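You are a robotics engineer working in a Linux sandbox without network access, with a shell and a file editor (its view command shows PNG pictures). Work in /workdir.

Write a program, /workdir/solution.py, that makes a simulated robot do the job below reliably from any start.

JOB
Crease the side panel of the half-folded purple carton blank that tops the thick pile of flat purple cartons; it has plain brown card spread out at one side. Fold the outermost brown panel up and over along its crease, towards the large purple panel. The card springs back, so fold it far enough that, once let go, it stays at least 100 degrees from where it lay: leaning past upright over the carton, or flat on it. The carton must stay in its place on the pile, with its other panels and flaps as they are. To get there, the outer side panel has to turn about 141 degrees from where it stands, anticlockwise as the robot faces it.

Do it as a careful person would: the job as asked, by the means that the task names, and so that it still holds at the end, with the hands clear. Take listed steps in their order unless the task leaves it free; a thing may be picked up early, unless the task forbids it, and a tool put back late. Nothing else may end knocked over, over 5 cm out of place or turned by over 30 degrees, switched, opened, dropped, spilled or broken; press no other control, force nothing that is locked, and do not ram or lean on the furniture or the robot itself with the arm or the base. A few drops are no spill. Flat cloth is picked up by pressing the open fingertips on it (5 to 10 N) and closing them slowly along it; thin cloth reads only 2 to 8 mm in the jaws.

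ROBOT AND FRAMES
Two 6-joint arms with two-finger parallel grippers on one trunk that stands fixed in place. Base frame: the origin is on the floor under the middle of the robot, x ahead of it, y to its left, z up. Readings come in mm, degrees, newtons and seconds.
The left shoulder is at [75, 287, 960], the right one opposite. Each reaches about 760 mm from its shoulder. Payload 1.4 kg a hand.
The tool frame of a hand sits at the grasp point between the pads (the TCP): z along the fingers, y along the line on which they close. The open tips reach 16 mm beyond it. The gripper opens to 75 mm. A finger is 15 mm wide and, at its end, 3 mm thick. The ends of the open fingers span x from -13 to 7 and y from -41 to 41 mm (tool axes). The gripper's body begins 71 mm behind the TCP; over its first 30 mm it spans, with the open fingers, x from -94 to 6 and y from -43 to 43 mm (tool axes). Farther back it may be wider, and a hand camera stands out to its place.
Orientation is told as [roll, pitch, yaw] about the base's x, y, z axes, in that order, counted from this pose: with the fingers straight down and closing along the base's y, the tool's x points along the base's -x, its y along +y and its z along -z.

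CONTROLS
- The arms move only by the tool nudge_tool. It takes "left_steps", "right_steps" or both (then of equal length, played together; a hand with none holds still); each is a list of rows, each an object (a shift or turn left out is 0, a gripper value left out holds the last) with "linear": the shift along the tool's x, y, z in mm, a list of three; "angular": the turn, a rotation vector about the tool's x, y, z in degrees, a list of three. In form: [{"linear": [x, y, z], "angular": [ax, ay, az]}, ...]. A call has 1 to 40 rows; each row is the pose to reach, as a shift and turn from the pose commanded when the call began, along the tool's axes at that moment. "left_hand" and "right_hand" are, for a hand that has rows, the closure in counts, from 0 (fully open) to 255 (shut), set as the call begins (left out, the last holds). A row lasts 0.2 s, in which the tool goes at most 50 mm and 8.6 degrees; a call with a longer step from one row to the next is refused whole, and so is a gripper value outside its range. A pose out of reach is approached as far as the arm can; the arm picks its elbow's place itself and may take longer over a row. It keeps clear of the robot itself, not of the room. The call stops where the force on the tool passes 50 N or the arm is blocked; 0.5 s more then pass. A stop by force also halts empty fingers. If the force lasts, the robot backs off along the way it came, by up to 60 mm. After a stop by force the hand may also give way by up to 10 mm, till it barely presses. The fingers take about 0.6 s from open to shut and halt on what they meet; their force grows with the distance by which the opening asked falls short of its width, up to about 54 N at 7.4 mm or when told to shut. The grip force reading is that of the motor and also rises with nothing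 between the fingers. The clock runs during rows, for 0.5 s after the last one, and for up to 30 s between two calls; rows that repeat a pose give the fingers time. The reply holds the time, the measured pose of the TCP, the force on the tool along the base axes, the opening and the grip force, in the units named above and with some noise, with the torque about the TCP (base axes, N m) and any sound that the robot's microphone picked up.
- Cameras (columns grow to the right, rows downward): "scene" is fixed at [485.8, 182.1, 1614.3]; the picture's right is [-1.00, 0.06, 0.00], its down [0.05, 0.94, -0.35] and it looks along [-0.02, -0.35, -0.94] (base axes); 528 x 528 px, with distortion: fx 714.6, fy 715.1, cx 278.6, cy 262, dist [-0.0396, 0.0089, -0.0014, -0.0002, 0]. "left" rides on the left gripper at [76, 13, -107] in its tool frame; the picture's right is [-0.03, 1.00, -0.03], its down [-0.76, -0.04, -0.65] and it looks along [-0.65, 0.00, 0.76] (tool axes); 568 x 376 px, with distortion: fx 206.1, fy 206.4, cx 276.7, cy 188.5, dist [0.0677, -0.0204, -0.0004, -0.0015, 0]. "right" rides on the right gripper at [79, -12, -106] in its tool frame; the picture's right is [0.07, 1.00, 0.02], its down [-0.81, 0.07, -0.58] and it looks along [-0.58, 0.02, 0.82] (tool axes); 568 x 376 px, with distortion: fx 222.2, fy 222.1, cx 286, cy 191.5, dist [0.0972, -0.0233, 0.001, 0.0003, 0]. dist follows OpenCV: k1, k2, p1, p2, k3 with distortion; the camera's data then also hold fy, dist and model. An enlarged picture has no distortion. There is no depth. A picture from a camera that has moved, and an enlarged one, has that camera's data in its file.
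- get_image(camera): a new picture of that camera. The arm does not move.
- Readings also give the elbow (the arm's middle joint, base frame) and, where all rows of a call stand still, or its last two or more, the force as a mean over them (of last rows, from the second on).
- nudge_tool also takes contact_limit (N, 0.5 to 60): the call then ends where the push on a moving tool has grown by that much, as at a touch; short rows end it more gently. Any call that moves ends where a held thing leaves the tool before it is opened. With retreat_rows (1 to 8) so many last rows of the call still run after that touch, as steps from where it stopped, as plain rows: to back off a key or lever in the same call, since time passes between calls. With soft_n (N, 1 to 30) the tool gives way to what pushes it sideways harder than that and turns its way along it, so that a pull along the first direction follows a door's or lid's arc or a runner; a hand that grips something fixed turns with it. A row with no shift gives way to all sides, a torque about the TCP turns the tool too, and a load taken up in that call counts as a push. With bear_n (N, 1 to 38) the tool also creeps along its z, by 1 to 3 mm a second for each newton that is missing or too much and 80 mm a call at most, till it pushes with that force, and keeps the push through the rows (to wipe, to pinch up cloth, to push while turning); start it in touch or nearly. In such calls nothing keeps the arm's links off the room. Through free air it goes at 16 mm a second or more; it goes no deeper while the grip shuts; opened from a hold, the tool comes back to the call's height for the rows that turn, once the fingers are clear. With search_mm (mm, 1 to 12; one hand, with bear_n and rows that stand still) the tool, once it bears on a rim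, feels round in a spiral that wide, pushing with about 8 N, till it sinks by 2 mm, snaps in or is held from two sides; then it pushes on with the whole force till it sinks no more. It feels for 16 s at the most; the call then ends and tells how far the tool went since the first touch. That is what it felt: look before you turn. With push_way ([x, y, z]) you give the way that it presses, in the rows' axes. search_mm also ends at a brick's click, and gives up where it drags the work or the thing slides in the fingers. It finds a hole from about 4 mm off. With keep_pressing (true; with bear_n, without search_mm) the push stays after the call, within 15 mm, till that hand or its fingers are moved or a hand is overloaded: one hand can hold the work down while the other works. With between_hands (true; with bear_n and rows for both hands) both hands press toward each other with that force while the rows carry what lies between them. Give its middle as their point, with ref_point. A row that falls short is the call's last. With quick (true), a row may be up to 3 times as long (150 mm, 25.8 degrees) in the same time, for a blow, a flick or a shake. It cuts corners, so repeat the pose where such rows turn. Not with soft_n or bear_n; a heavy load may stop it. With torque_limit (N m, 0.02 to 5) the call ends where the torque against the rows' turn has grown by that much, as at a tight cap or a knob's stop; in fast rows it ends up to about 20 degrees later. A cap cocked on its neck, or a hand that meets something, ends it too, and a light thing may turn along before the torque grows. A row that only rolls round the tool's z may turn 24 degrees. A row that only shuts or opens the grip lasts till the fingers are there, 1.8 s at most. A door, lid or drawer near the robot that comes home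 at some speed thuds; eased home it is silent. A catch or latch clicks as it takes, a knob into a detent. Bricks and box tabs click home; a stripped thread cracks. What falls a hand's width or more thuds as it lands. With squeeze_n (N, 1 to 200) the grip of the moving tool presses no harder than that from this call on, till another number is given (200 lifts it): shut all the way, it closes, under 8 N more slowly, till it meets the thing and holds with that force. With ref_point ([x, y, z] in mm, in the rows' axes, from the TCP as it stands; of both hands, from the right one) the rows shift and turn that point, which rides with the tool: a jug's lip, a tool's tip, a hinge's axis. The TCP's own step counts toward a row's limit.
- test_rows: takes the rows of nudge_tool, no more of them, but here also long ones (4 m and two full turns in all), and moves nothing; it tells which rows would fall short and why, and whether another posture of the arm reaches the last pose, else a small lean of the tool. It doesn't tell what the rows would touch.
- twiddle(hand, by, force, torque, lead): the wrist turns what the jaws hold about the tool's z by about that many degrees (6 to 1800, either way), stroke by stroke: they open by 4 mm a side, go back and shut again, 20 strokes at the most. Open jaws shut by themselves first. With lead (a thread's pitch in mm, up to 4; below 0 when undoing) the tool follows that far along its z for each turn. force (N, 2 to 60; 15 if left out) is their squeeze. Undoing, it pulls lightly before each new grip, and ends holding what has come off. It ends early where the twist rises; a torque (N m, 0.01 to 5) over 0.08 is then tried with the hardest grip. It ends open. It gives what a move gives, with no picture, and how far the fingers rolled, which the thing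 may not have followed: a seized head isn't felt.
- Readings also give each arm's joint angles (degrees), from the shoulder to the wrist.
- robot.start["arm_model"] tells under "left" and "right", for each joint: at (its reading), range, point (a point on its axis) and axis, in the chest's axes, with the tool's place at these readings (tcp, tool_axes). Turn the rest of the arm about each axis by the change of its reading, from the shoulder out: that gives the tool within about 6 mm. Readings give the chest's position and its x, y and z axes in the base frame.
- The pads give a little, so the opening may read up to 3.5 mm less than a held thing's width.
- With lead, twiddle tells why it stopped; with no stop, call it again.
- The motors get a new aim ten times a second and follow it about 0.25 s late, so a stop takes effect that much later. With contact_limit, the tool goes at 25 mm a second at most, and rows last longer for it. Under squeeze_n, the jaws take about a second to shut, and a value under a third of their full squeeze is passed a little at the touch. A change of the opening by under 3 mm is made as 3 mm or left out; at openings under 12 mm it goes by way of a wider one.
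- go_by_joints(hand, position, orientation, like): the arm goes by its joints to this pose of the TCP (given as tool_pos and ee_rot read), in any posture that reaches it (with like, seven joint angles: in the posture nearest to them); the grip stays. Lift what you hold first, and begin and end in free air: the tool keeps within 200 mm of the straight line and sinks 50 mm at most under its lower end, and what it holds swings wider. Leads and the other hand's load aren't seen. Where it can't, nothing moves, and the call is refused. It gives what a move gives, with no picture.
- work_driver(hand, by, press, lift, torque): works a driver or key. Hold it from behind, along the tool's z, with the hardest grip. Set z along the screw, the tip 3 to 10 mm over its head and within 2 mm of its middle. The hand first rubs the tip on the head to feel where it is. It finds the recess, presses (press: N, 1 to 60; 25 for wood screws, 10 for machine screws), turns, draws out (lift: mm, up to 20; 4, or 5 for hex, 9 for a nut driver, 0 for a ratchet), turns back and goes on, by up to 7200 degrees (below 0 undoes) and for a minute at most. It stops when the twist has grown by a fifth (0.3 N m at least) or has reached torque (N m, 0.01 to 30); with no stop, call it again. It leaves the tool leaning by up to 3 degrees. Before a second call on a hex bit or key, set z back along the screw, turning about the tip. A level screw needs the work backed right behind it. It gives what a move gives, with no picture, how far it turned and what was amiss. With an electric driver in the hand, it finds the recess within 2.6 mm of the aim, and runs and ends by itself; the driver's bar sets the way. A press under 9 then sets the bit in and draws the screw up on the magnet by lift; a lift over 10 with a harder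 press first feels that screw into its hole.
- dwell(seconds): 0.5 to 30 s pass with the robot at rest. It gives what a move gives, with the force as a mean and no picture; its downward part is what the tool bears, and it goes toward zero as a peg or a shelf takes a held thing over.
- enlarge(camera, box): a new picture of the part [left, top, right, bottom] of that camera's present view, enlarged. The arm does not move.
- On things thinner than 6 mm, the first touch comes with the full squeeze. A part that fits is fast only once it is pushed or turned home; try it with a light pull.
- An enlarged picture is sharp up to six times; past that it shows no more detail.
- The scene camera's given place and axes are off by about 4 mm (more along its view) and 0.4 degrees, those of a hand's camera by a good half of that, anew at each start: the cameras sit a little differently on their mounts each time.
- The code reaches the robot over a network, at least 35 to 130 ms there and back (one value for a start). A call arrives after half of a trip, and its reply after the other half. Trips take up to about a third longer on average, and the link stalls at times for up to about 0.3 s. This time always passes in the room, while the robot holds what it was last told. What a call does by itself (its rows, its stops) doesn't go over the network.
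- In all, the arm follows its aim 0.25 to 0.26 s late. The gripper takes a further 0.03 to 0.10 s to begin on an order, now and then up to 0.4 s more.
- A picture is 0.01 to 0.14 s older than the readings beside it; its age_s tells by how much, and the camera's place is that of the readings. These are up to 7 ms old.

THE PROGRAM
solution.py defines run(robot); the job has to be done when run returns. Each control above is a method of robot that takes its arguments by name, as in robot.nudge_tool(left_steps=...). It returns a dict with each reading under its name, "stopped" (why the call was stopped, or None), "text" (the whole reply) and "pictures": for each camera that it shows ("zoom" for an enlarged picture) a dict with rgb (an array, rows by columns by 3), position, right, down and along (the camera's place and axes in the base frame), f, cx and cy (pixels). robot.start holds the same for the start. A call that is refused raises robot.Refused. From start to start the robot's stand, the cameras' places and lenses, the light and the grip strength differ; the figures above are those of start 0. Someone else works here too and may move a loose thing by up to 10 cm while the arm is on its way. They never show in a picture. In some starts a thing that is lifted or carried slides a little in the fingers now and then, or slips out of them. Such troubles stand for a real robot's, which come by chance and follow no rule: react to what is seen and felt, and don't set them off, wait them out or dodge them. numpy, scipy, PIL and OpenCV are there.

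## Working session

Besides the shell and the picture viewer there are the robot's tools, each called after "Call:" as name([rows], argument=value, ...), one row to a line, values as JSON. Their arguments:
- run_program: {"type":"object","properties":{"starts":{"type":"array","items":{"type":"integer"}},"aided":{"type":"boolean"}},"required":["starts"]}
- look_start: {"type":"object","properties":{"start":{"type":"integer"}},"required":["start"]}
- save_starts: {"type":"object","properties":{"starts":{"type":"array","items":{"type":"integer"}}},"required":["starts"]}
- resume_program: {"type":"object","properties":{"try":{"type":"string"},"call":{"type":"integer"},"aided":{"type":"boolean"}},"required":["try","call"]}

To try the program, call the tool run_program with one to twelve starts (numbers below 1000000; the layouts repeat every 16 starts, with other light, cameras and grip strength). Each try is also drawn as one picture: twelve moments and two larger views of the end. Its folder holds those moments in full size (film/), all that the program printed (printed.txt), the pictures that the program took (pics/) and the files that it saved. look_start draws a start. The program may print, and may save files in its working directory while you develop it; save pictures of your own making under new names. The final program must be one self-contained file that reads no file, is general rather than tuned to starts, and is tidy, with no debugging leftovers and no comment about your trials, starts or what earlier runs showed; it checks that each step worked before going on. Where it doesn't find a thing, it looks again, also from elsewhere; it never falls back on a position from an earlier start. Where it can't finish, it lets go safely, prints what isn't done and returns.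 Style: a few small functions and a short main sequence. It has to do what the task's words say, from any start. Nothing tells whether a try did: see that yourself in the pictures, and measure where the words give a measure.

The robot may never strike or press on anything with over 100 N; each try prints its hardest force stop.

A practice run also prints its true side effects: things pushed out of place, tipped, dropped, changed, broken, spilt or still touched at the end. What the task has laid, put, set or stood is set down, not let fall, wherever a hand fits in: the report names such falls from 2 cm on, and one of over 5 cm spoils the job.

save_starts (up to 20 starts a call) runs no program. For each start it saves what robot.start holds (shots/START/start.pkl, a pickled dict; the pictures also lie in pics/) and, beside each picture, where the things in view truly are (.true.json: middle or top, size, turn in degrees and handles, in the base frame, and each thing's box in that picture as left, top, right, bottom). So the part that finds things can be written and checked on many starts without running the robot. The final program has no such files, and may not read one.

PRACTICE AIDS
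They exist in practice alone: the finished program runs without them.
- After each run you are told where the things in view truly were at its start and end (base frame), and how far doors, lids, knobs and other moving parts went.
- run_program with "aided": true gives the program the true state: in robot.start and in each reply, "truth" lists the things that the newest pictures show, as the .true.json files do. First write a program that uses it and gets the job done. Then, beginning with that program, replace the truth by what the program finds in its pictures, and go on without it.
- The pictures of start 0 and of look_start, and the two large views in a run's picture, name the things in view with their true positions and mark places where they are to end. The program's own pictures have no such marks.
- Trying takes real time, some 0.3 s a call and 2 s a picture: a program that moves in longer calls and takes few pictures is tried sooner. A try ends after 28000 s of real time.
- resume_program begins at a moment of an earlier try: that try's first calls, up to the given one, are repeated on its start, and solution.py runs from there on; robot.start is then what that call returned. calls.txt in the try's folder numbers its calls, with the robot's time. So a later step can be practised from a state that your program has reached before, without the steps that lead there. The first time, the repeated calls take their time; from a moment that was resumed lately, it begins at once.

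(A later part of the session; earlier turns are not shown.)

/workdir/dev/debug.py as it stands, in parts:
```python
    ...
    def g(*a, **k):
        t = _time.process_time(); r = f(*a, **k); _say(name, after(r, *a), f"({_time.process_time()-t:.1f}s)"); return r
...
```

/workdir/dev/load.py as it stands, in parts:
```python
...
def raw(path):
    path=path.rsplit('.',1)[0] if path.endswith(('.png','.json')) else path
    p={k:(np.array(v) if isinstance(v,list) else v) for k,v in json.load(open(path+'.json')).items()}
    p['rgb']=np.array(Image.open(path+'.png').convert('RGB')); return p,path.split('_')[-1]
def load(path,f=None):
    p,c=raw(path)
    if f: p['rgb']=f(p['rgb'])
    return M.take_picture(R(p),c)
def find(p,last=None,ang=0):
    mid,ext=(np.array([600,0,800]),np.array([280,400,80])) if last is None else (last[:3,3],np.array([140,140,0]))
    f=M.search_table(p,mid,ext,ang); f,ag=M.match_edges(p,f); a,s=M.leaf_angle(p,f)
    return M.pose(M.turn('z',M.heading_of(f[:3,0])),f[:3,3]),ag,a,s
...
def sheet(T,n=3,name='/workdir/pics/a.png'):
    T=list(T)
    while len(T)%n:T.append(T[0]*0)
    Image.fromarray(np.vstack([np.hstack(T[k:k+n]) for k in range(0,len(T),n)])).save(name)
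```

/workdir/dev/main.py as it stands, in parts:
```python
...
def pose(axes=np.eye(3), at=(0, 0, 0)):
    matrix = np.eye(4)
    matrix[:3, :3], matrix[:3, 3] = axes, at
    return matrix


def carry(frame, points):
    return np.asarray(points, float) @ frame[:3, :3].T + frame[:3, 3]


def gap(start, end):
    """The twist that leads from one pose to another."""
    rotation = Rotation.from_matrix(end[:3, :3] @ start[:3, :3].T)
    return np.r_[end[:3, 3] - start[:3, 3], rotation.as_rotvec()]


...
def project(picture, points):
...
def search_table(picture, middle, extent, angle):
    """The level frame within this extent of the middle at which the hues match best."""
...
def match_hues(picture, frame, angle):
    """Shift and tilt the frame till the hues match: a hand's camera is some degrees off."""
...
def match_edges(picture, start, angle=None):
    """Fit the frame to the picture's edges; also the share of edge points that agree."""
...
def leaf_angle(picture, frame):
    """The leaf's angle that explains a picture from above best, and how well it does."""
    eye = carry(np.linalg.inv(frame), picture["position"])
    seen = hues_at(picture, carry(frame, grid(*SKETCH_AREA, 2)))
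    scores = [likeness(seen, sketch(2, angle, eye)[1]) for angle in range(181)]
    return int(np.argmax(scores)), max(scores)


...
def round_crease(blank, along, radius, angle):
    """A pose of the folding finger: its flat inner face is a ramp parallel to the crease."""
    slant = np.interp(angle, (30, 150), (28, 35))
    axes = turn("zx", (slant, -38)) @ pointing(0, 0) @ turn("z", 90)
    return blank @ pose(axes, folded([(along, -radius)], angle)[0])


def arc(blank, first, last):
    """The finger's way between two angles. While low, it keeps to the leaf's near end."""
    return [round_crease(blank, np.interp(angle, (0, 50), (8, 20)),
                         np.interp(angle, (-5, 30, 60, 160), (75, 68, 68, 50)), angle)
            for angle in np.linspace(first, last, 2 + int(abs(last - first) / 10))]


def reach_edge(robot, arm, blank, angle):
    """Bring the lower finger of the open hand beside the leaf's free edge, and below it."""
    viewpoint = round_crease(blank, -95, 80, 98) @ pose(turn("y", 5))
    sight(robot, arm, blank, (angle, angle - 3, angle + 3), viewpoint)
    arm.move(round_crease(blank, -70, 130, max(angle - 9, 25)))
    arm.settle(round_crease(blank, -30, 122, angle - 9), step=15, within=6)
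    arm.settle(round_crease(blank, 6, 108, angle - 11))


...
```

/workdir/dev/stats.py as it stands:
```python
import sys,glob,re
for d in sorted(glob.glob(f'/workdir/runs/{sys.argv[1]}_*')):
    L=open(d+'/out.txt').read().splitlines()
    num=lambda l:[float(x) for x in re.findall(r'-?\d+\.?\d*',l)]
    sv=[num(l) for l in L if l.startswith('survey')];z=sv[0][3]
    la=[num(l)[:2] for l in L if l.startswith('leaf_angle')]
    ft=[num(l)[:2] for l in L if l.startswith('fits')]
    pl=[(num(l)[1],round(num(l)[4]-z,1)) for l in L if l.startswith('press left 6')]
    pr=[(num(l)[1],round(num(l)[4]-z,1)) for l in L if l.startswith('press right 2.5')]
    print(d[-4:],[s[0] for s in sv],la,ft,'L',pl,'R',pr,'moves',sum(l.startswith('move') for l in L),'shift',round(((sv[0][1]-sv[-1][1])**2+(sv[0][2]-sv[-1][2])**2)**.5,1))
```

View /workdir/pics/a.png

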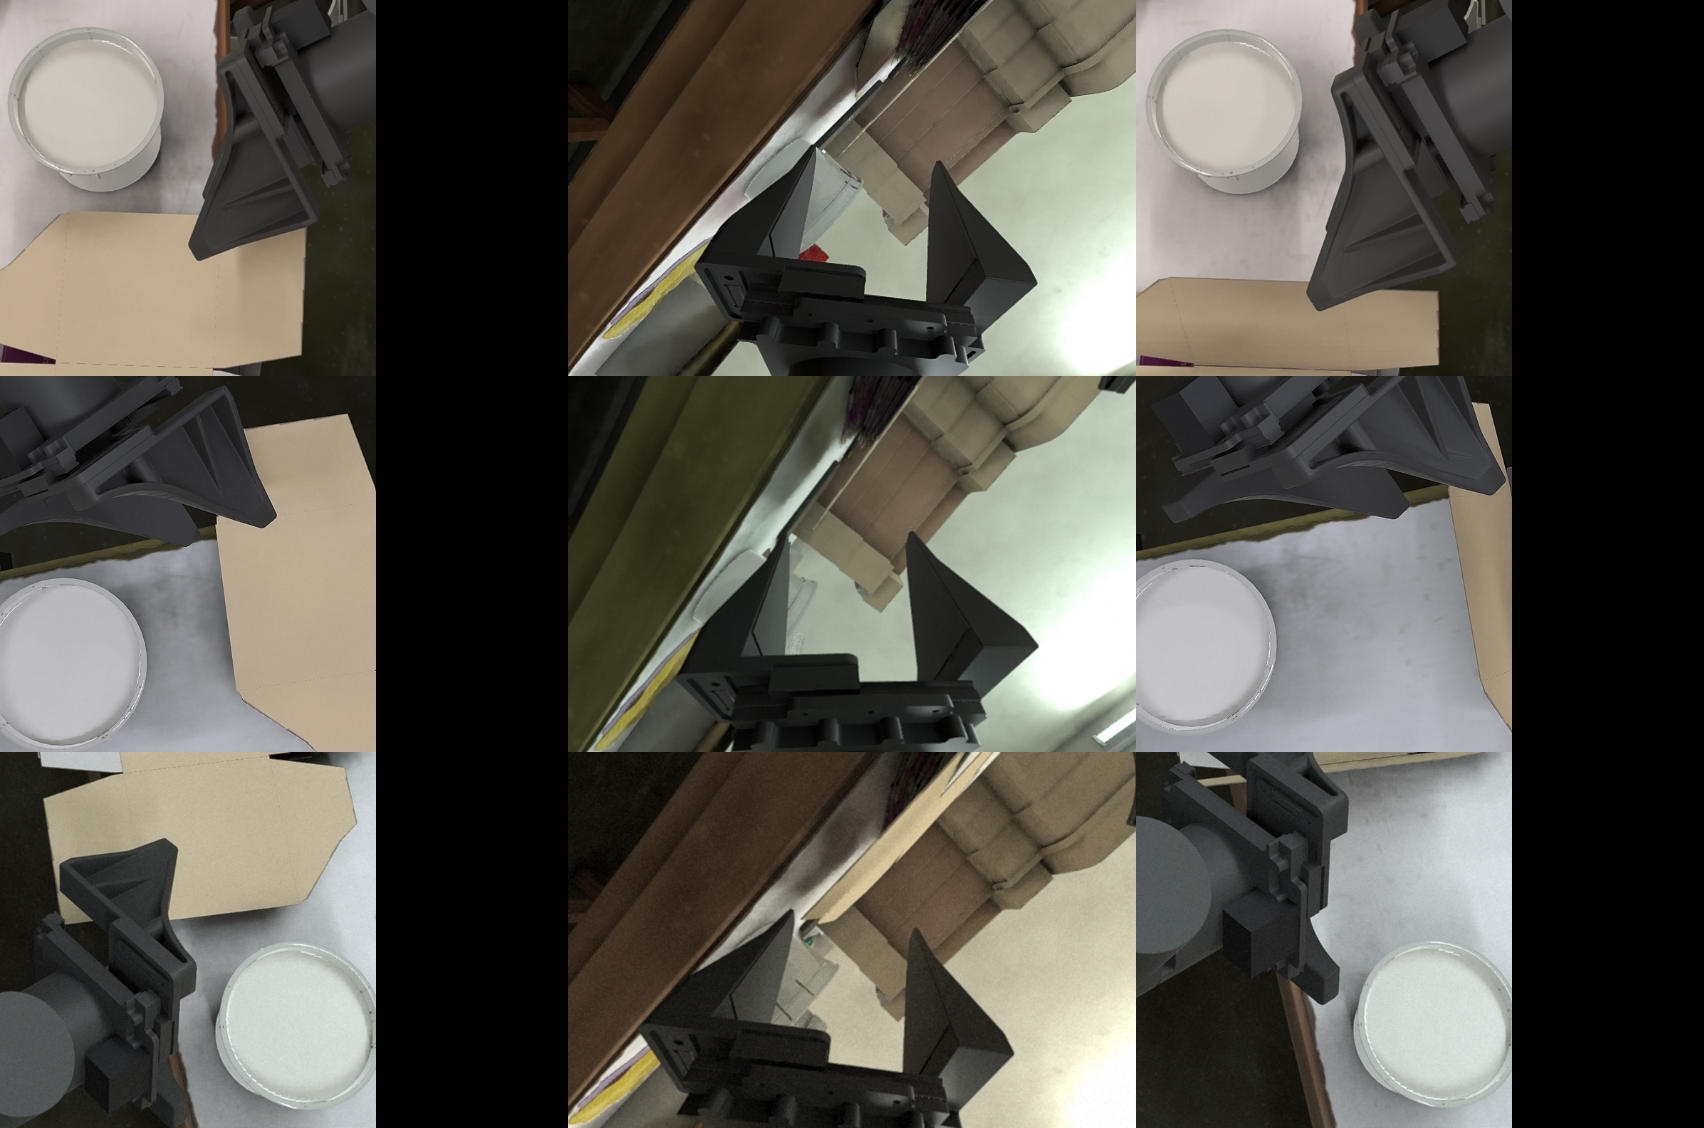

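```bash
cd /workdir && grep -v "take_pic\|^fits" runs/025_start210/out.txt | cut -c1-112; python3 - <<'E'
import json,glob,numpy as np
seen={}
for d in sorted(glob.glob('/workdir/shots/*'),key=lambda d:int(d.split('/')[-1])):
    T={}
    for f in glob.glob(d+'/pics/*.true.json'):
        J=json.load(open(f))
        for t in (J if isinstance(J,list) else J.get('things',[])): T.setdefault(t['name'],t)
    if 'glue tub' in T and 'outer side panel' in T:
        p=T['outer side panel'];g=T['glue tub']
        if not seen: print(p,g)
        seen[d]=1
        ax=np.array(p['axis'],float);ax*=np.sign(ax[0]);q=np.array(g.get('centre'))-p['pivot']
        print(int(d.split('/')[-1])%16,round(q@ax),round(q@[-ax[1],ax[0],0]),end=' | ')
E
```

```text
move left t=2.6 miss [-0.4 -0.8  2. ] [0.1 0.3 0.1] F [2.0, -0.4, 1.5] [] (0.0s)
move right t=5.6 miss [-1.1  1.2  1.1] [-0.4  0.2 -0. ] F [2.6, 1.3, 2.4] [] (0.0s)
survey agree 1.00 [639.2  96.6 802.7]
leaf_angle 5 0.94 (0.3s)
move left t=10.2 miss [-0.2  3.3  6.5] [-0.5 -0.7  0.4] F [-7.7, 1.3, -1.7] [] (0.0s)
sight left angle 0 error [-2.   1.5 -2.4] [0.8 3.  0.6] (2.5s)
move left t=15.4 miss [-1.8 -2.2 -3.4] [-0.   0.5 -0. ] F [-3.2, 0.0, 0.8] [] (0.0s)
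press left 6 sank 11.8 at [667.2 290.7 801.5] F [10.0, 0.7, 5.3] (0.0s)
press left 6 sank 1.1 at [666.8 290.8 800.4] F [-2.7, -0.8, 6.6] (0.0s)
move right t=24.3 miss [-1.  -3.   2.2] [-0.1 -0.2  0.2] F [-4.1, -3.4, 1.7] [] (0.1s)
sight right angle 0 error [-1.9 -2.4  6.3] [1.2 0.1 0.2] (0.9s)
move right t=27.1 miss [ 0.9 -2.6 -6.1] [-0.2  0.7  0.2] F [3.2, 3.1, 0.3] [] (0.0s)
move right t=29.3 miss [3.6 1.7 9.6] [ 0.4 -0.6 -0.3] F [-3.4, -1.0, 2.3] [] (0.0s)
move right t=31.2 miss [ 0.6 -0.1 -0.2] [ 0.  -0.4  0. ] F [0.4, -0.7, 2.9] [] (0.0s)
move right t=33.2 miss [1.  0.8 3.6] [ 0.4 -0.6 -0. ] F [-5.8, -1.7, 3.0] [] (0.0s)
move right t=39.5 miss [ 0.1 -0.4 -1.8] [-0.3  0.2 -0.2] F [-11.8, -6.3, 1.7] [] (0.1s)
missing False
move right t=42.6 miss [-1.7 -0.1 -8.9] [-0.8  0.7  0.6] F [0.0, -0.8, -3.6] [] (0.0s)
press left 0 sank -3.4 at [667.5 291.4 803.8] F [-4.8, -0.1, 0.3] (0.0s)
move left t=48.5 miss [ 0.  -1.1 -8.4] [-0.1  1.  -0.2] F [7.4, 0.6, 0.6] [] (0.0s)
move left t=51.5 miss [-0.7  0.7  0.2] [ 0.4 -0.7 -0.1] F [-0.6, -1.8, -1.6] [] (0.0s)
move right t=55.9 miss [ 2.3  2.7 -0.3] [ 0.4 -0.7 -0.1] F [1.7, 0.4, -0.9] [] (0.1s)
survey agree 1.00 [646.1  98.1 802.9]
leaf_angle 69 0.93 (0.2s)
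move left t=59.2 miss [-0.2 -0.3  2.1] [-0.3 -0.4 -0.1] F [-4.8, 0.7, -0.7] [] (0.0s)
sight left angle 69 error [-1.6  1.4 -3.5] [0.8 2.6 0.6] (2.2s)
move left t=64.2 miss [-1.2 -0.5 -2. ] [ 0.2 -0.1  0.2] F [0.3, 1.0, 2.1] [] (0.0s)
press left 6 sank 14.6 at [666.6 293.4 800.2] F [2.5, -0.2, 4.6] (0.0s)
press left 6 sank 1.0 at [665.9 294.4 799.2] F [-3.7, 0.0, 5.6] (0.0s)
move right t=73.4 miss [ 0.8 -0.2  0.3] [-0.   0.2 -0.1] F [-7.8, -7.0, 1.7] [] (0.1s)
move right t=75.4 miss [ 0.8 -2.9 -6.3] [-0.7  0.3 -0.4] F [-3.6, -2.1, -2.8] [] (0.0s)
sight right angle 69 error [ 0.  -2.5  3.8] [1.5 0.1 0.1] (1.6s)
move right t=77.8 miss [ 2.7 -2.1  3.5] [ 0.  -0.1 -0.2] F [4.1, 2.7, -1.2] [] (0.0s)
move right t=79.5 miss [-1.6  1.2  1.1] [-0.1 -0.1 -0.1] F [-6.7, -2.4, -0.6] [] (0.0s)
move right t=81.5 miss [-0.5 -0.3 -0.1] [-0.  0. -0.] F [-7.3, -3.6, 0.5] [] (0.0s)
move right t=84.6 miss [-1.  -0.  -1.2] [-0.2  0.2 -0.3] F [-11.6, -8.4, 1.6] [] (0.0s)
missing False
move right t=88.6 miss [4.9 2.5 9. ] [ 1.3 -1.7 -0.1] F [-6.0, -5.5, 3.1] [] (0.1s)
move right t=92.7 miss [-1.4  0.4 -6.3] [-0.1 -0.2  0.1] F [-8.5, -7.8, 3.4] [] (0.0s)
move right t=95.4 miss [ 2.8 -1.4  7.1] [ 0.5 -0.6  0. ] F [-0.5, 0.7, -1.3] [] (0.0s)
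move right t=98.0 miss [-2.5  1.1 -6.8] [0.2 0.1 0.2] F [1.4, 0.0, -0.8] [] (0.0s)
press right 2.5 sank 0.7 at [660.1 148.5 804.1] F [-2.5, -1.8, 2.5] (0.0s)
press right 2.5 sank 0.1 at [660.1 148.5 804. ] F [1.2, 1.0, 2.5] (0.0s)
press right 0 sank -8.0 at [662.9 149.3 812. ] F [0.8, 0.6, 0.3] (0.0s)
move right t=109.0 miss [-0.4  0.6 -7.2] [-0.3  0.9  0.3] F [7.2, 5.9, -0.9] [] (0.1s)
move right t=112.2 miss [-0.3 -1.6  1. ] [-0.7  0.5  0.2] F [0.4, -1.0, -3.0] [] (0.1s)
press left 0 sank -3.9 at [668.1 294.6 803.2] F [3.2, 0.5, 0.4] (0.0s)
move left t=118.1 miss [ 4.1 -1.1  0.9] [-0.1 -0.4 -0.4] F [6.8, 0.5, -0.4] [] (0.0s)
move left t=121.1 miss [-1.5 -0.1  2.1] [ 0.4 -0.3 -0. ] F [5.1, 1.5, 3.1] [] (0.0s)
move right t=125.7 miss [-2.2  1.3  0.9] [ 0.3 -0.7 -0.5] F [5.3, 0.8, 3.2] [] (0.1s)
survey agree 1.00 [646.7  98.5 803.3]
leaf_angle 121 0.91 (0.3s)
{'name': 'outer side panel', 'centre': [595.0, -93.0, 794.0], 'handles': [[592.0, -134.0, 794.0]], 'moves': 'turns', 'axis': [-1.0, 0.08, 0.0], 'pivot': [552.0, -43.0, 796.0], 'now': -0.5, 'shut_open': [0.0, 180.0], 'box': [131, 253, 214, 329]} {'name': 'glue tub', 'centre': [621.0, -202.0, 792.0], 'size': [88.0, 86.0, 70.0], 'yaw': -45.0, 'tilt': 0, 'foot_top_z': [757.0, 827.0], 'box': [109, 163, 186, 247]}
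0 82 -153 | 3 60 -195 | 4 70 -167 | 3 60 -195 | 7 100 -170 | 14 68 -140 | 3 60 -195 | 4 70 -167 | 6 119 -133 | 9 88 -164 | 10 85 -180 | 12 109 -141 | 0 82 -153 | 2 66 -182 | 3 60 -195 | 4 70 -167 | 8 105 -140 | 10 85 -180 | 
```

```bash
cd /workdir/dev; python3 - <<'E'
from load import *
T=[]
for d,a2 in zip(sorted(glob.glob('/workdir/runs/025_*')),(69,69,75)):
    F=sorted(glob.glob(d+'/pics/*.png'));Z=[f for f in F if 'zoom' in f];S=[f for f in F if 'scene' in f]
    b=find(load(S[1]))[0];b2=find(load(S[2]),b,120)[0]
    for z,bl,ang in((Z[0],b,0),(Z[1],b2,a2)):
        p,_=raw(z);a=p['rgb'].copy();tool=M.round_crease(bl,6,108,ang-11)@M.pose(at=(-5,40,-16))
        for y,col in((-38,(255,0,0)),(38,(0,255,0))):
            for x in range(-100,41,20):
                for zz in(16,0,-20,-40,-60):
                    q=M.project(p,M.carry(tool,(x,y,zz)));cv2.circle(a,(int(q[0]),int(q[1])),4 if x==0 else 2,col,-1)
        T.append(cv2.resize(a,(560,560)))
sheet(T[::2]+T[1::2])
t=M.round_crease(np.eye(4),0,0,0);print(t)
E
```

```text
[[-0.47  0.    0.88  0.  ]
 [ 0.7   0.62  0.37  0.  ]
 [-0.54  0.79 -0.29  0.  ]
 [ 0.    0.    0.    1.  ]]
```

View /workdir/pics/a.png

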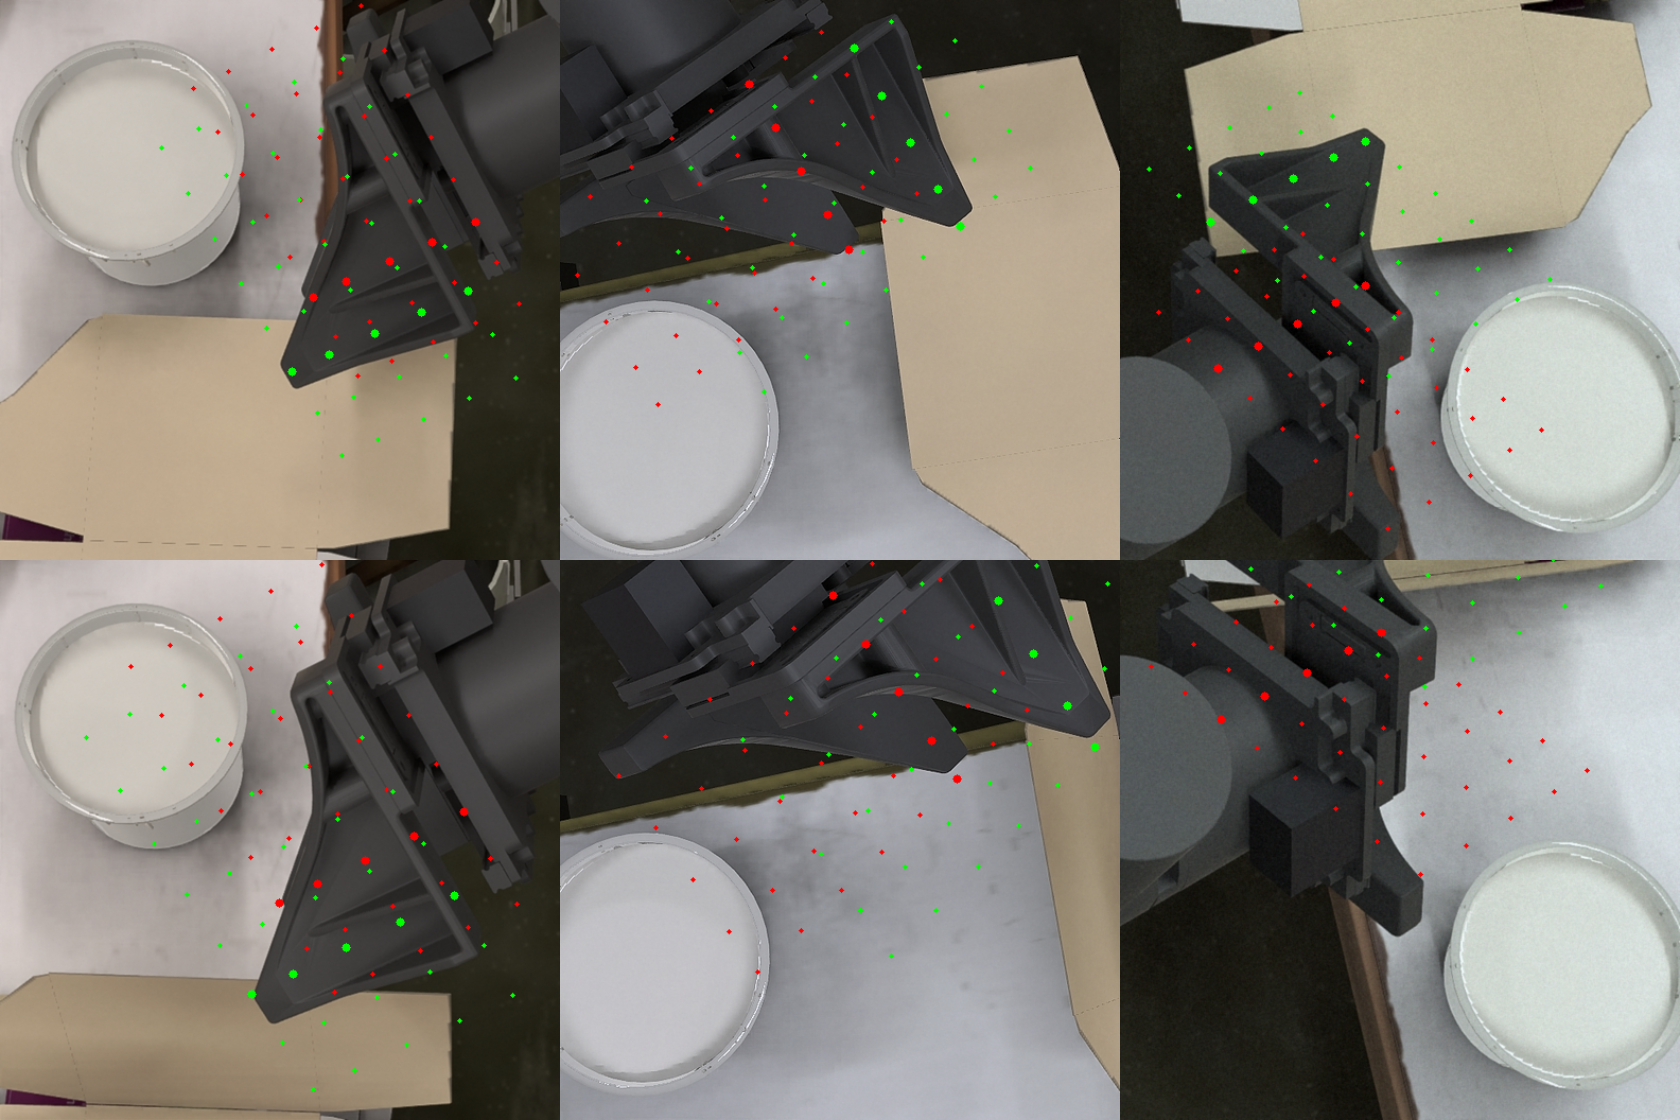

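```bash
cd /workdir/dev; python3 - <<'E'
s=open('main.py').read()
old=s[s.index('def arc('):s.index('def reach_edge')]
s=s.replace(old,'''def arc(blank, first, last):
    """The finger's way between two angles. Sliding along the crease would drag the blank."""
    angles = np.linspace(first, last, 2 + int(abs(last - first) / 10))
    radii = np.interp(angles, (-5, 30, 60, 160), (75, 68, 68, 50))
    return [round_crease(blank, 20, radius, angle) for radius, angle in zip(radii, angles)]


''').replace("round_crease(blank, 6, 108, angle - 11)","round_crease(blank, 12, 108, angle - 11)")
open('main.py','w').write(s)
E
cat main.py debug.py > ../solution.py
```

```text
(no output)
```

Call:
run_program(starts=[210,14,46,209,212])

```text
start 210: the program ran to its end; ended at 74 s after 29 calls; force stops 0; side effects: none; picture: runs/026_start210/film.png
truly, at the start (base frame, mm): outer side panel middle [686.0, 52.0, 798.0], turned to -0.5 degrees (shut 0.0, open 180.0); tuck flap middle [525.0, 305.0, 798.0], turned to -0.0 degrees (shut 0.0, open 90.0); lid panel middle [585.0, 307.0, 799.0], turned to 0.4 degrees (shut 0.0, open -90.0); outer dust flap middle [615.0, 49.0, 798.0], turned to -0.0 degrees (shut 0.0, open 90.0); glue tab middle [682.0, 187.0, 799.0], turned to -0.0 degrees (shut 0.0, open 90.0); carton blank middle [681.0, 216.0, 798.0], turned -88.0 degrees
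truly, at the end (base frame, mm): outer side panel middle [683.0, 124.0, 839.0], turned to 121.6 degrees (shut 0.0, open 180.0); tuck flap middle [525.0, 305.0, 799.0], turned to 0.0 degrees (shut 0.0, open 90.0); lid panel middle [584.0, 307.0, 799.0], turned to 0.1 degrees (shut 0.0, open -90.0); tuck flap middle [724.0, -300.0, 861.0], turned to 0.0 degrees (shut 0.0, open 90.0); tuck flap middle [725.0, -299.0, 860.0], turned to 0.0 degrees (shut 0.0, open 90.0); front panel middle [677.0, 310.0, 799.0], turned to 180.0 degrees (shut 180.0, open 0.0); outer dust flap middle [612.0, 121.0, 840.0], turned to -0.0 degrees (shut 0.0, open 90.0); glued carton middle [649.0, 263.0, 797.0], turned -88.0 degrees; glued carton middle [649.0, 269.0, 794.0], turned -89.0 degrees; glued carton middle [652.0, 274.0, 789.0], turned -89.0 degrees; glued carton middle [652.0, 265.0, 792.0], turned -87.0 degrees; glued carton middle [653.0, 277.0, 785.0], turned -88.0 degrees; glued carton middle [657.0, 267.0, 787.0], turned -87.0 degrees; glued carton middle [657.0, 281.0, 780.0], turned -89.0 degrees; carton blank middle [680.0, 217.0, 798.0], turned -88.0 degrees; glued carton middle [662.0, 270.0, 782.0], turned -87.0 degrees
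truly, parts that move: outer side panel turns from 0 (shut) to 180 (open) degrees: -0.5 at the start, -0.9 to 180.1 on the way, 121.6 at the end; tuck flap turns from 0 (shut) to 90 (open) degrees: -0 at the start, -0 to -0 on the way, 0 at the end; lid panel turns from 0 (shut) to -90 (open) degrees: 0.4 at the start, 0.1 to 0.4 on the way, 0.1 at the end; outer dust flap turns from 0 (shut) to 90 (open) degrees: -0 at the start, -0 to -0 on the way, -0 at the end; glue tab turns from 0 (shut) to 90 (open) degrees: -0 at the start, -0.2 to -0 on the way, -0.2 at the end; front panel turns from 180 (shut) to 0 (open) degrees: 180 at the start, 180 to 180.1 on the way, 180 at the end; tuck flap turns from 0 (shut) to 90 (open) degrees: -0 at the start, -0 to -0 on the way, -0 at the end; tuck flap turns from 0 (shut) to 90 (open) degrees: 0 at the start, 0 to 0 on the way, 0 at the end
Folded: the panel stays at 121 degrees.

start 14: the program ran to its end; ended at 74 s after 29 calls; force stops 0; side effects: none; picture: runs/026_start14/film.png
truly, at the start (base frame, mm): outer side panel middle [652.0, 34.0, 799.0], turned to -0.5 degrees (shut 0.0, open 180.0); tuck flap middle [499.0, 292.0, 800.0], turned to -0.0 degrees (shut 0.0, open 90.0); lid panel middle [559.0, 293.0, 800.0], turned to 0.4 degrees (shut 0.0, open -90.0); outer dust flap middle [580.0, 34.0, 799.0], turned to -0.0 degrees (shut 0.0, open 90.0); tuck flap middle [636.0, -435.0, 863.0], turned to 0.0 degrees (shut 0.0, open 90.0); glue tab middle [652.0, 169.0, 800.0], turned to -0.0 degrees (shut 0.0, open 90.0); carton blank middle [652.0, 198.0, 800.0], turned -90.0 degrees; glued carton middle [622.0, 246.0, 798.0], turned -90.0 degrees; glued carton middle [623.0,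 252.0, 796.0], turned -91.0 degrees; lid panel middle [695.0, -426.0, 863.0], turned to 0.5 degrees (shut 0.0, open -90.0); front panel middle [652.0, 292.0, 801.0], turned to 180.0 degrees (shut 180.0, open 0.0); lid panel middle [696.0, -424.0, 862.0], turned to 0.2 degrees (shut 0.0, open -90.0); glued carton middle [625.0, 248.0, 793.0], turned -89.0 degrees; glued carton middle [626.0, 257.0, 791.0], turned -91.0 degrees; glued carton middle [630.0, 250.0, 789.0], turned -89.0 degrees; glued carton middle [627.0, 260.0, 786.0], turned -91.0 degrees
truly, at the end (base frame, mm): outer side panel middle [652.0, 105.0, 841.0], turned to 121.5 degrees (shut 0.0, open 180.0); tuck flap middle [500.0, 292.0, 800.0], turned to 0.0 degrees (shut 0.0, open 90.0); lid panel middle [559.0, 292.0, 800.0], turned to 0.1 degrees (shut 0.0, open -90.0); tuck flap middle [636.0, -435.0, 863.0], turned to 0.0 degrees (shut 0.0, open 90.0); tuck flap middle [637.0, -433.0, 861.0], turned to 0.0 degrees (shut 0.0, open 90.0); front panel middle [652.0, 292.0, 801.0], turned to 180.0 degrees (shut 180.0, open 0.0); lid panel middle [695.0, -426.0, 863.0], turned to 0.5 degrees (shut 0.0, open -90.0); lid panel middle [696.0, -424.0, 862.0], turned to 0.2 degrees (shut 0.0, open -90.0); glued carton middle [622.0, 245.0, 798.0], turned -90.0 degrees; glued carton middle [623.0, 251.0, 796.0], turned -91.0 degrees; glued carton middle [626.0, 256.0, 791.0], turned -91.0 degrees; glued carton middle [625.0, 247.0, 794.0], turned -89.0 degrees; outer dust flap middle [580.0, 105.0, 842.0], turned to -0.0 degrees (shut 0.0, open 90.0); glued carton middle [630.0, 249.0, 789.0], turned -89.0 degrees; glued carton middle [631.0, 263.0, 782.0], turned -91.0 degrees; glued carton middle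 [635.0, 252.0, 784.0], turned -88.0 degrees
truly, parts that move: outer side panel turns from 0 (shut) to 180 (open) degrees: -0.5 at the start, -0.9 to 180.1 on the way, 121.5 at the end; tuck flap turns from 0 (shut) to 90 (open) degrees: -0 at the start, -0 to -0 on the way, 0 at the end; lid panel turns from 0 (shut) to -90 (open) degrees: 0.4 at the start, 0.1 to 0.4 on the way, 0.1 at the end; outer dust flap turns from 0 (shut) to 90 (open) degrees: -0 at the start, -0 to -0 on the way, -0 at the end; tuck flap turns from 0 (shut) to 90 (open) degrees: 0 at the start, 0 to 0 on the way, 0 at the end; glue tab turns from 0 (shut) to 90 (open) degrees: -0 at the start, -0.2 to -0 on the way, -0.2 at the end; lid panel turns from 0 (shut) to -90 (open) degrees: 0.5 at the start, 0.5 to 0.5 on the way, 0.5 at the end; front panel turns from 180 (shut) to 0 (open) degrees: 180 at the start, 180 to 180 on the way, 180 at the end
Folded: the panel stays at 121 degrees.

start 46: the program ran to its end; ended at 75 s after 30 calls; force stops 0; side effects: none; picture: runs/026_start46/film.png
truly, at the start (base frame, mm): outer side panel middle [652.0, 35.0, 799.0], turned to -0.5 degrees (shut 0.0, open 180.0); tuck flap middle [499.0, 293.0, 800.0], turned to -0.0 degrees (shut 0.0, open 90.0); lid panel middle [559.0, 293.0, 800.0], turned to 0.4 degrees (shut 0.0, open -90.0); outer dust flap middle [580.0, 34.0, 799.0], turned to -0.0 degrees (shut 0.0, open 90.0); carton blank middle [652.0, 199.0, 800.0], turned -90.0 degrees; glue tab middle [652.0, 169.0, 800.0], turned to -0.0 degrees (shut 0.0, open 90.0); front panel middle [651.0, 293.0, 801.0], turned to 180.0 degrees (shut 180.0, open 0.0); glued carton middle [622.0, 246.0, 798.0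], turned -90.0 degrees; glued carton middle [622.0, 252.0, 796.0], turned -91.0 degrees; glued carton middle [625.0, 248.0, 793.0], turned -89.0 degrees; glued carton middle [625.0, 257.0, 791.0], turned -91.0 degrees; glued carton middle [626.0, 260.0, 786.0], turned -90.0 degrees; glued carton middle [630.0, 250.0, 789.0], turned -89.0 degrees; glued carton middle [630.0, 264.0, 782.0], turned -91.0 degrees; glued carton middle [635.0, 253.0, 784.0], turned -88.0 degrees; glued carton middle [634.0, 266.0, 775.0], turned -91.0 degrees
truly, at the end (base frame, mm): outer side panel middle [652.0, 105.0, 841.0], turned to 121.6 degrees (shut 0.0, open 180.0); tuck flap middle [500.0, 292.0, 800.0], turned to 0.0 degrees (shut 0.0, open 90.0); lid panel middle [560.0, 292.0, 800.0], turned to 0.1 degrees (shut 0.0, open -90.0); tuck flap middle [636.0, -434.0, 863.0], turned to 0.0 degrees (shut 0.0, open 90.0); tuck flap middle [637.0, -433.0, 861.0], turned to 0.0 degrees (shut 0.0, open 90.0); front panel middle [652.0, 292.0, 801.0], turned to 180.0 degrees (shut 180.0, open 0.0); lid panel middle [695.0, -426.0, 863.0], turned to 0.5 degrees (shut 0.0, open -90.0); glued carton middle [622.0, 246.0, 798.0], turned -90.0 degrees; glued carton middle [623.0, 252.0, 796.0], turned -91.0 degrees; outer dust flap middle [580.0, 105.0, 842.0], turned to -0.0 degrees (shut 0.0, open 90.0); glued carton middle [626.0, 257.0, 791.0], turned -91.0 degrees; glued carton middle [625.0, 248.0, 794.0], turned -89.0 degrees; glued carton middle [627.0, 260.0, 786.0], turned -90.0 degrees; glued carton middle [630.0, 250.0, 789.0], turned -89.0 degrees; glued carton middle [631.0, 264.0, 782.0], turned -91.0 degrees; carton blank middle [652.0, 198.0, 800.0], turned -90.0 degrees
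truly, parts that move: outer side panel turns from 0 (shut) to 180 (open) degrees: -0.5 at the start, -1 to 180.1 on the way, 121.6 at the end; tuck flap turns from 0 (shut) to 90 (open) degrees: -0 at the start, -0 to -0 on the way, 0 at the end; lid panel turns from 0 (shut) to -90 (open) degrees: 0.4 at the start, 0.1 to 0.4 on the way, 0.1 at the end; outer dust flap turns from 0 (shut) to 90 (open) degrees: -0 at the start, -0 to -0 on the way, -0 at the end; glue tab turns from 0 (shut) to 90 (open) degrees: -0 at the start, -0.2 to -0 on the way, -0.2 at the end; front panel turns from 180 (shut) to 0 (open) degrees: 180 at the start, 180 to 180 on the way, 180 at the end; tuck flap turns from 0 (shut) to 90 (open) degrees: -0 at the start, -0 to -0 on the way, -0 at the end; lid panel turns from 0 (shut) to -90 (open) degrees: 0.4 at the start, 0.4 to 0.4 on the way, 0.4 at the end
Folded: the panel stays at 120 degrees.

start 209: the program ran to its end; ended at 78 s after 31 calls; force stops 0; side effects: none; picture: runs/026_start209/film.png
truly, at the start (base frame, mm): outer side panel middle [700.0, 46.0, 807.0], turned to -0.5 degrees (shut 0.0, open 180.0); tuck flap middle [538.0, 298.0, 808.0], turned to -0.0 degrees (shut 0.0, open 90.0); lid panel middle [598.0, 301.0, 809.0], turned to 0.4 degrees (shut 0.0, open -90.0); outer dust flap middle [629.0, 43.0, 807.0], turned to -0.0 degrees (shut 0.0, open 90.0)
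truly, at the end (base frame, mm): outer side panel middle [697.0, 117.0, 849.0], turned to 121.5 degrees (shut 0.0, open 180.0); tuck flap middle [538.0, 298.0, 808.0], turned to 0.0 degrees (shut 0.0, open 90.0); lid panel middle [598.0, 301.0, 809.0], turned to 0.1 degrees (shut 0.0, open -90.0); front panel middle [690.0, 304.0, 809.0], turned to 180.0 degrees (shut 180.0, open 0.0); outer dust flap middle [626.0, 115.0, 850.0], turned to -0.0 degrees (shut 0.0, open 90.0); glued carton middle [662.0, 257.0, 806.0], turned -88.0 degrees; glued carton middle [663.0, 262.0, 804.0], turned -88.0 degrees; glued carton middle [643.0, 266.0, 771.0], turned -125.0 degrees; glued carton middle [666.0, 267.0, 799.0], turned -89.0 degrees; glued carton middle [643.0, 256.0, 773.0], turned -121.0 degrees; glued carton middle [665.0, 258.0, 802.0], turned -87.0 degrees; tuck flap middle [740.0, -421.0, 871.0], turned to 0.0 degrees (shut 0.0, open 90.0); glued carton middle [665.0, 285.0, 783.0], turned -89.0 degrees; glued carton middle [670.0, 260.0, 797.0], turned -87.0 degrees; glued carton middle [671.0, 275.0, 790.0], turned -89.0 degrees; carton blank middle [694.0, 210.0, 808.0], turned -88.0 degrees
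truly, parts that move: outer side panel turns from 0 (shut) to 180 (open) degrees: -0.5 at the start, -1 to 180.1 on the way, 121.5 at the end; tuck flap turns from 0 (shut) to 90 (open) degrees: -0 at the start, -0 to -0 on the way, 0 at the end; lid panel turns from 0 (shut) to -90 (open) degrees: 0.4 at the start, 0.1 to 0.4 on the way, 0.1 at the end; outer dust flap turns from 0 (shut) to 90 (open) degrees: -0 at the start, -0 to -0 on the way, -0 at the end; front panel turns from 180 (shut) to 0 (open) degrees: 180 at the start, 180 to 180 on the way, 180 at the end; tuck flap turns from 0 (shut) to 90 (open) degrees: -0 at the start, -0 to -0 on the way, -0 at the end; tuck flap turns from 0 (shut) to 90 (open) degrees: 0 at the start, 0 to 0 on the way, 0 at the end; glue tab turns from 0 (shut) to 90 (open) degrees: -0 at the start, -0.2 to -0 on the way, -0.2 at the end
Folded: the panel stays at 120 degrees.

start 212: the program ran to its end; ended at 76 s after 31 calls; force stops 0; side effects: none; picture: runs/026_start212/film.png
truly, at the start (base frame, mm): outer side panel middle [661.0, -26.0, 791.0], turned to -0.5 degrees (shut 0.0, open 180.0); tuck flap middle [506.0, 230.0, 791.0], turned to -0.0 degrees (shut 0.0, open 90.0); lid panel middle [565.0, 231.0, 792.0], turned to 0.4 degrees (shut 0.0, open -90.0); outer dust flap middle [590.0, -28.0, 791.0], turned to -0.0 degrees (shut 0.0, open 90.0); carton blank middle [659.0, 138.0, 791.0], turned -89.0 degrees; glue tab middle [659.0, 108.0, 792.0], turned to -0.0 degrees (shut 0.0, open 90.0); glued carton middle [628.0, 185.0, 790.0], turned -89.0 degrees; front panel middle [658.0, 232.0, 792.0], turned to 180.0 degrees (shut 180.0, open 0.0); glued carton middle [629.0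, 191.0, 787.0], turned -90.0 degrees; glued carton middle [631.0, 187.0, 785.0], turned -89.0 degrees; glued carton middle [632.0, 196.0, 783.0], turned -90.0 degrees; glued carton middle [633.0, 199.0, 778.0], turned -90.0 degrees; glued carton middle [636.0, 189.0, 780.0], turned -88.0 degrees; glued carton middle [637.0, 203.0, 773.0], turned -90.0 degrees; glued carton middle [641.0, 192.0, 775.0], turned -88.0 degrees; glue tub middle [686.0, -146.0, 788.0], turned -137.0 degrees
truly, at the end (base frame, mm): outer side panel middle [661.0, 44.0, 832.0], turned to 121.5 degrees (shut 0.0, open 180.0); tuck flap middle [506.0, 229.0, 792.0], turned to 0.0 degrees (shut 0.0, open 90.0); lid panel middle [566.0, 230.0, 792.0], turned to 0.1 degrees (shut 0.0, open -90.0); tuck flap middle [678.0, -454.0, 854.0], turned to -0.1 degrees (shut 0.0, open 90.0); tuck flap middle [680.0, -453.0, 853.0], turned to 0.1 degrees (shut 0.0, open 90.0); front panel middle [658.0, 231.0, 792.0], turned to 180.0 degrees (shut 180.0, open 0.0); glued carton middle [630.0, 190.0, 787.0], turned -90.0 degrees; glued carton middle [629.0, 184.0, 790.0], turned -89.0 degrees; glued carton middle [633.0, 195.0, 783.0], turned -90.0 degrees; glued carton middle [632.0, 186.0, 785.0], turned -89.0 degrees; glued carton middle [637.0, 203.0, 773.0], turned -90.0 degrees; glued carton middle [637.0, 188.0, 780.0], turned -88.0 degrees; rag middle [690.0, -284.0, 754.0], its own corners [[639.0, -268.0, 754.0], [663.0, -344.0, 754.0], [749.0, -302.0, 754.0], [721.0, -241.0, 754.0]], 100% lying open; glued carton middle [642.0, 191.0, 775.0], turned -88.0 degrees; glued carton middle [643.0, 206.0, 768.0], turned -90.0 degrees; lid panel middle [735.0, -473.0, 855.0], turned to 0.2 degrees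 (shut 0.0, open -90.0)
truly, parts that move: outer side panel turns from 0 (shut) to 180 (open) degrees: -0.5 at the start, -0.9 to 180.1 on the way, 121.5 at the end; tuck flap turns from 0 (shut) to 90 (open) degrees: -0 at the start, -0 to -0 on the way, 0 at the end; lid panel turns from 0 (shut) to -90 (open) degrees: 0.4 at the start, 0.1 to 0.4 on the way, 0.1 at the end; outer dust flap turns from 0 (shut) to 90 (open) degrees: -0 at the start, -0 to -0 on the way, -0 at the end; glue tab turns from 0 (shut) to 90 (open) degrees: -0 at the start, -0.3 to -0 on the way, -0.3 at the end; front panel turns from 180 (shut) to 0 (open) degrees: 180 at the start, 180 to 180 on the way, 180 at the end; tuck flap turns from 0 (shut) to 90 (open) degrees: -0 at the start, -0 to -0 on the way, -0 at the end; lid panel turns from 0 (shut) to -90 (open) degrees: 0.4 at the start, 0.4 to 0.4 on the way, 0.4 at the end
Folded: the panel stays at 120 degrees.
```

```bash
cd /workdir && python3 dev/stats.py 026; for d in runs/026_*; do sed -n '/^sight right/,/^take_picture left/p' $d/out.txt | grep -o "miss \[[^]]*\]" | tr '\n' ' '; echo; done
```

```text
rt14 [1.0, 1.0] [[1.0, 0.91], [121.0, 0.88]] [[0.98, 0.0], [0.97, 0.0]] L [(6.5, 4.9), (0.2, 4.7)] R [(8.2, 2.0), (0.4, 1.6)] moves 17 shift 1.0
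t209 [1.0, 1.0] [[0.0, 0.92], [120.0, 0.88]] [[0.99, 0.0], [0.95, 0.0]] L [(11.5, -0.3), (-0.1, -0.2)] R [(4.8, 4.7), (-0.2, 4.9)] moves 19 shift 0.1
t210 [1.0, 1.0] [[5.0, 0.94], [121.0, 0.91]] [[0.95, 0.0], [0.99, 0.0]] L [(14.8, -1.0), (0.6, -1.6)] R [(8.5, 2.7), (1.0, 1.7)] moves 17 shift 0.4
t212 [1.0, 1.0] [[1.0, 0.94], [120.0, 0.92]] [[0.99, 0.0], [0.86, 0.0], [0.88, 0.0]] L [(10.1, -0.2), (1.0, -1.2)] R [(9.1, 2.5), (1.1, 1.4)] moves 18 shift 0.8
rt46 [1.0, 1.0] [[1.0, 0.93], [120.0, 0.92]] [[1.0, 0.0], [0.93, 0.0]] L [(8.8, 6.4), (0.8, 5.6)] R [(8.4, 2.7), (0.1, 2.6)] moves 18 shift 0.8
miss [-2.2  2.1 -3.1] miss [ 0.9 -0.9  2.7] miss [-0.1  0.2  0.5] miss [-2.6 -3.1 -4.9] 
miss [-0.9  0.4 -7.5] miss [-0.8  0.9  1. ] miss [1.7 1.2 3.7] miss [1.5 3.6 4.8] miss [-0.5 -2.  -3.2] miss [-0. -2. -2.] 
miss [-0.3 -2.9 -8.6] miss [ 4.2  1.3 10.5] miss [-2.1  1.7 -2.8] miss [ 0.  -0.5  3.3] miss [ 1.4 -1.9 -1.7] 
miss [-0.7 -1.  -0.5] miss [ 0.6 -0.3 -0.3] miss [-0.2 -0.6 -0.3] miss [ 0.  -2.  -4.8] 
miss [-0.4  4.  -6.5] miss [4.1 0.9 9.8] miss [-2.5  1.4 -1.3] miss [2.6 1.1 3.3] miss [ 0.5 -0.  -0.5] miss [-0.7 -4.6 -7.6] 
```

```bash
cd /workdir/dev; python3 - <<'E'
from load import *
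for d in sorted(glob.glob('/workdir/runs/015_*')):
    S=sorted(glob.glob(d+'/pics/*scene.png'));L=sorted(glob.glob(d+'/pics/*left.png'))
    b=find(load(S[1]))[0]
    for f,mid,ext,ang in((L[1],np.array([600,0,800]),np.array([280,400,80]),0),(L[-1],b[:3,3],np.array([140,140,0]),120)):
        p=load(f);fr=M.match_hues(p,M.search_table(p,mid,ext,ang),ang);fr,ag=M.match_edges(p,fr)
        print(f[14:],round(ag,2),M.leaf_angle(p,fr),M.gap(b,fr)*[1,1,1,57,57,57])
E
cat > extra.py <<'E'


_r3 = run
class _Bright:
    def __init__(s, r): s.r = r
    def __getattr__(s, k): return getattr(s.r, k)
    def get_image(s, camera):
        r = s.r.get_image(camera=camera); p = r["pictures"][camera]
        p["rgb"] = np.uint8(np.clip(np.asarray(p["rgb"]) * 1.65, 0, 255)); return r
def run(robot): _r3(_Bright(robot))
E
cat main.py debug.py extra.py > ../solution.py
```

```text
015_start33/pics/006_left.png 1.0 (0, np.float64(0.8742766365635655)) [  5.24 -10.85  -3.1   -1.11  -0.74  -1.02]
015_start33/pics/048_left.png 1.0 (118, np.float64(0.8438358872619762)) [  5.91 -11.4   -2.66  -1.03  -0.38  -0.88]
015_start35/pics/006_left.png 1.0 (0, np.float64(0.9269100244236036)) [ -7.43  -6.96 -15.75   0.52   2.89  -0.46]
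015_start35/pics/046_left.png 1.0 (122, np.float64(0.9112168637289934)) [ -7.25  -7.61 -16.02   0.63   3.    -0.22]
```

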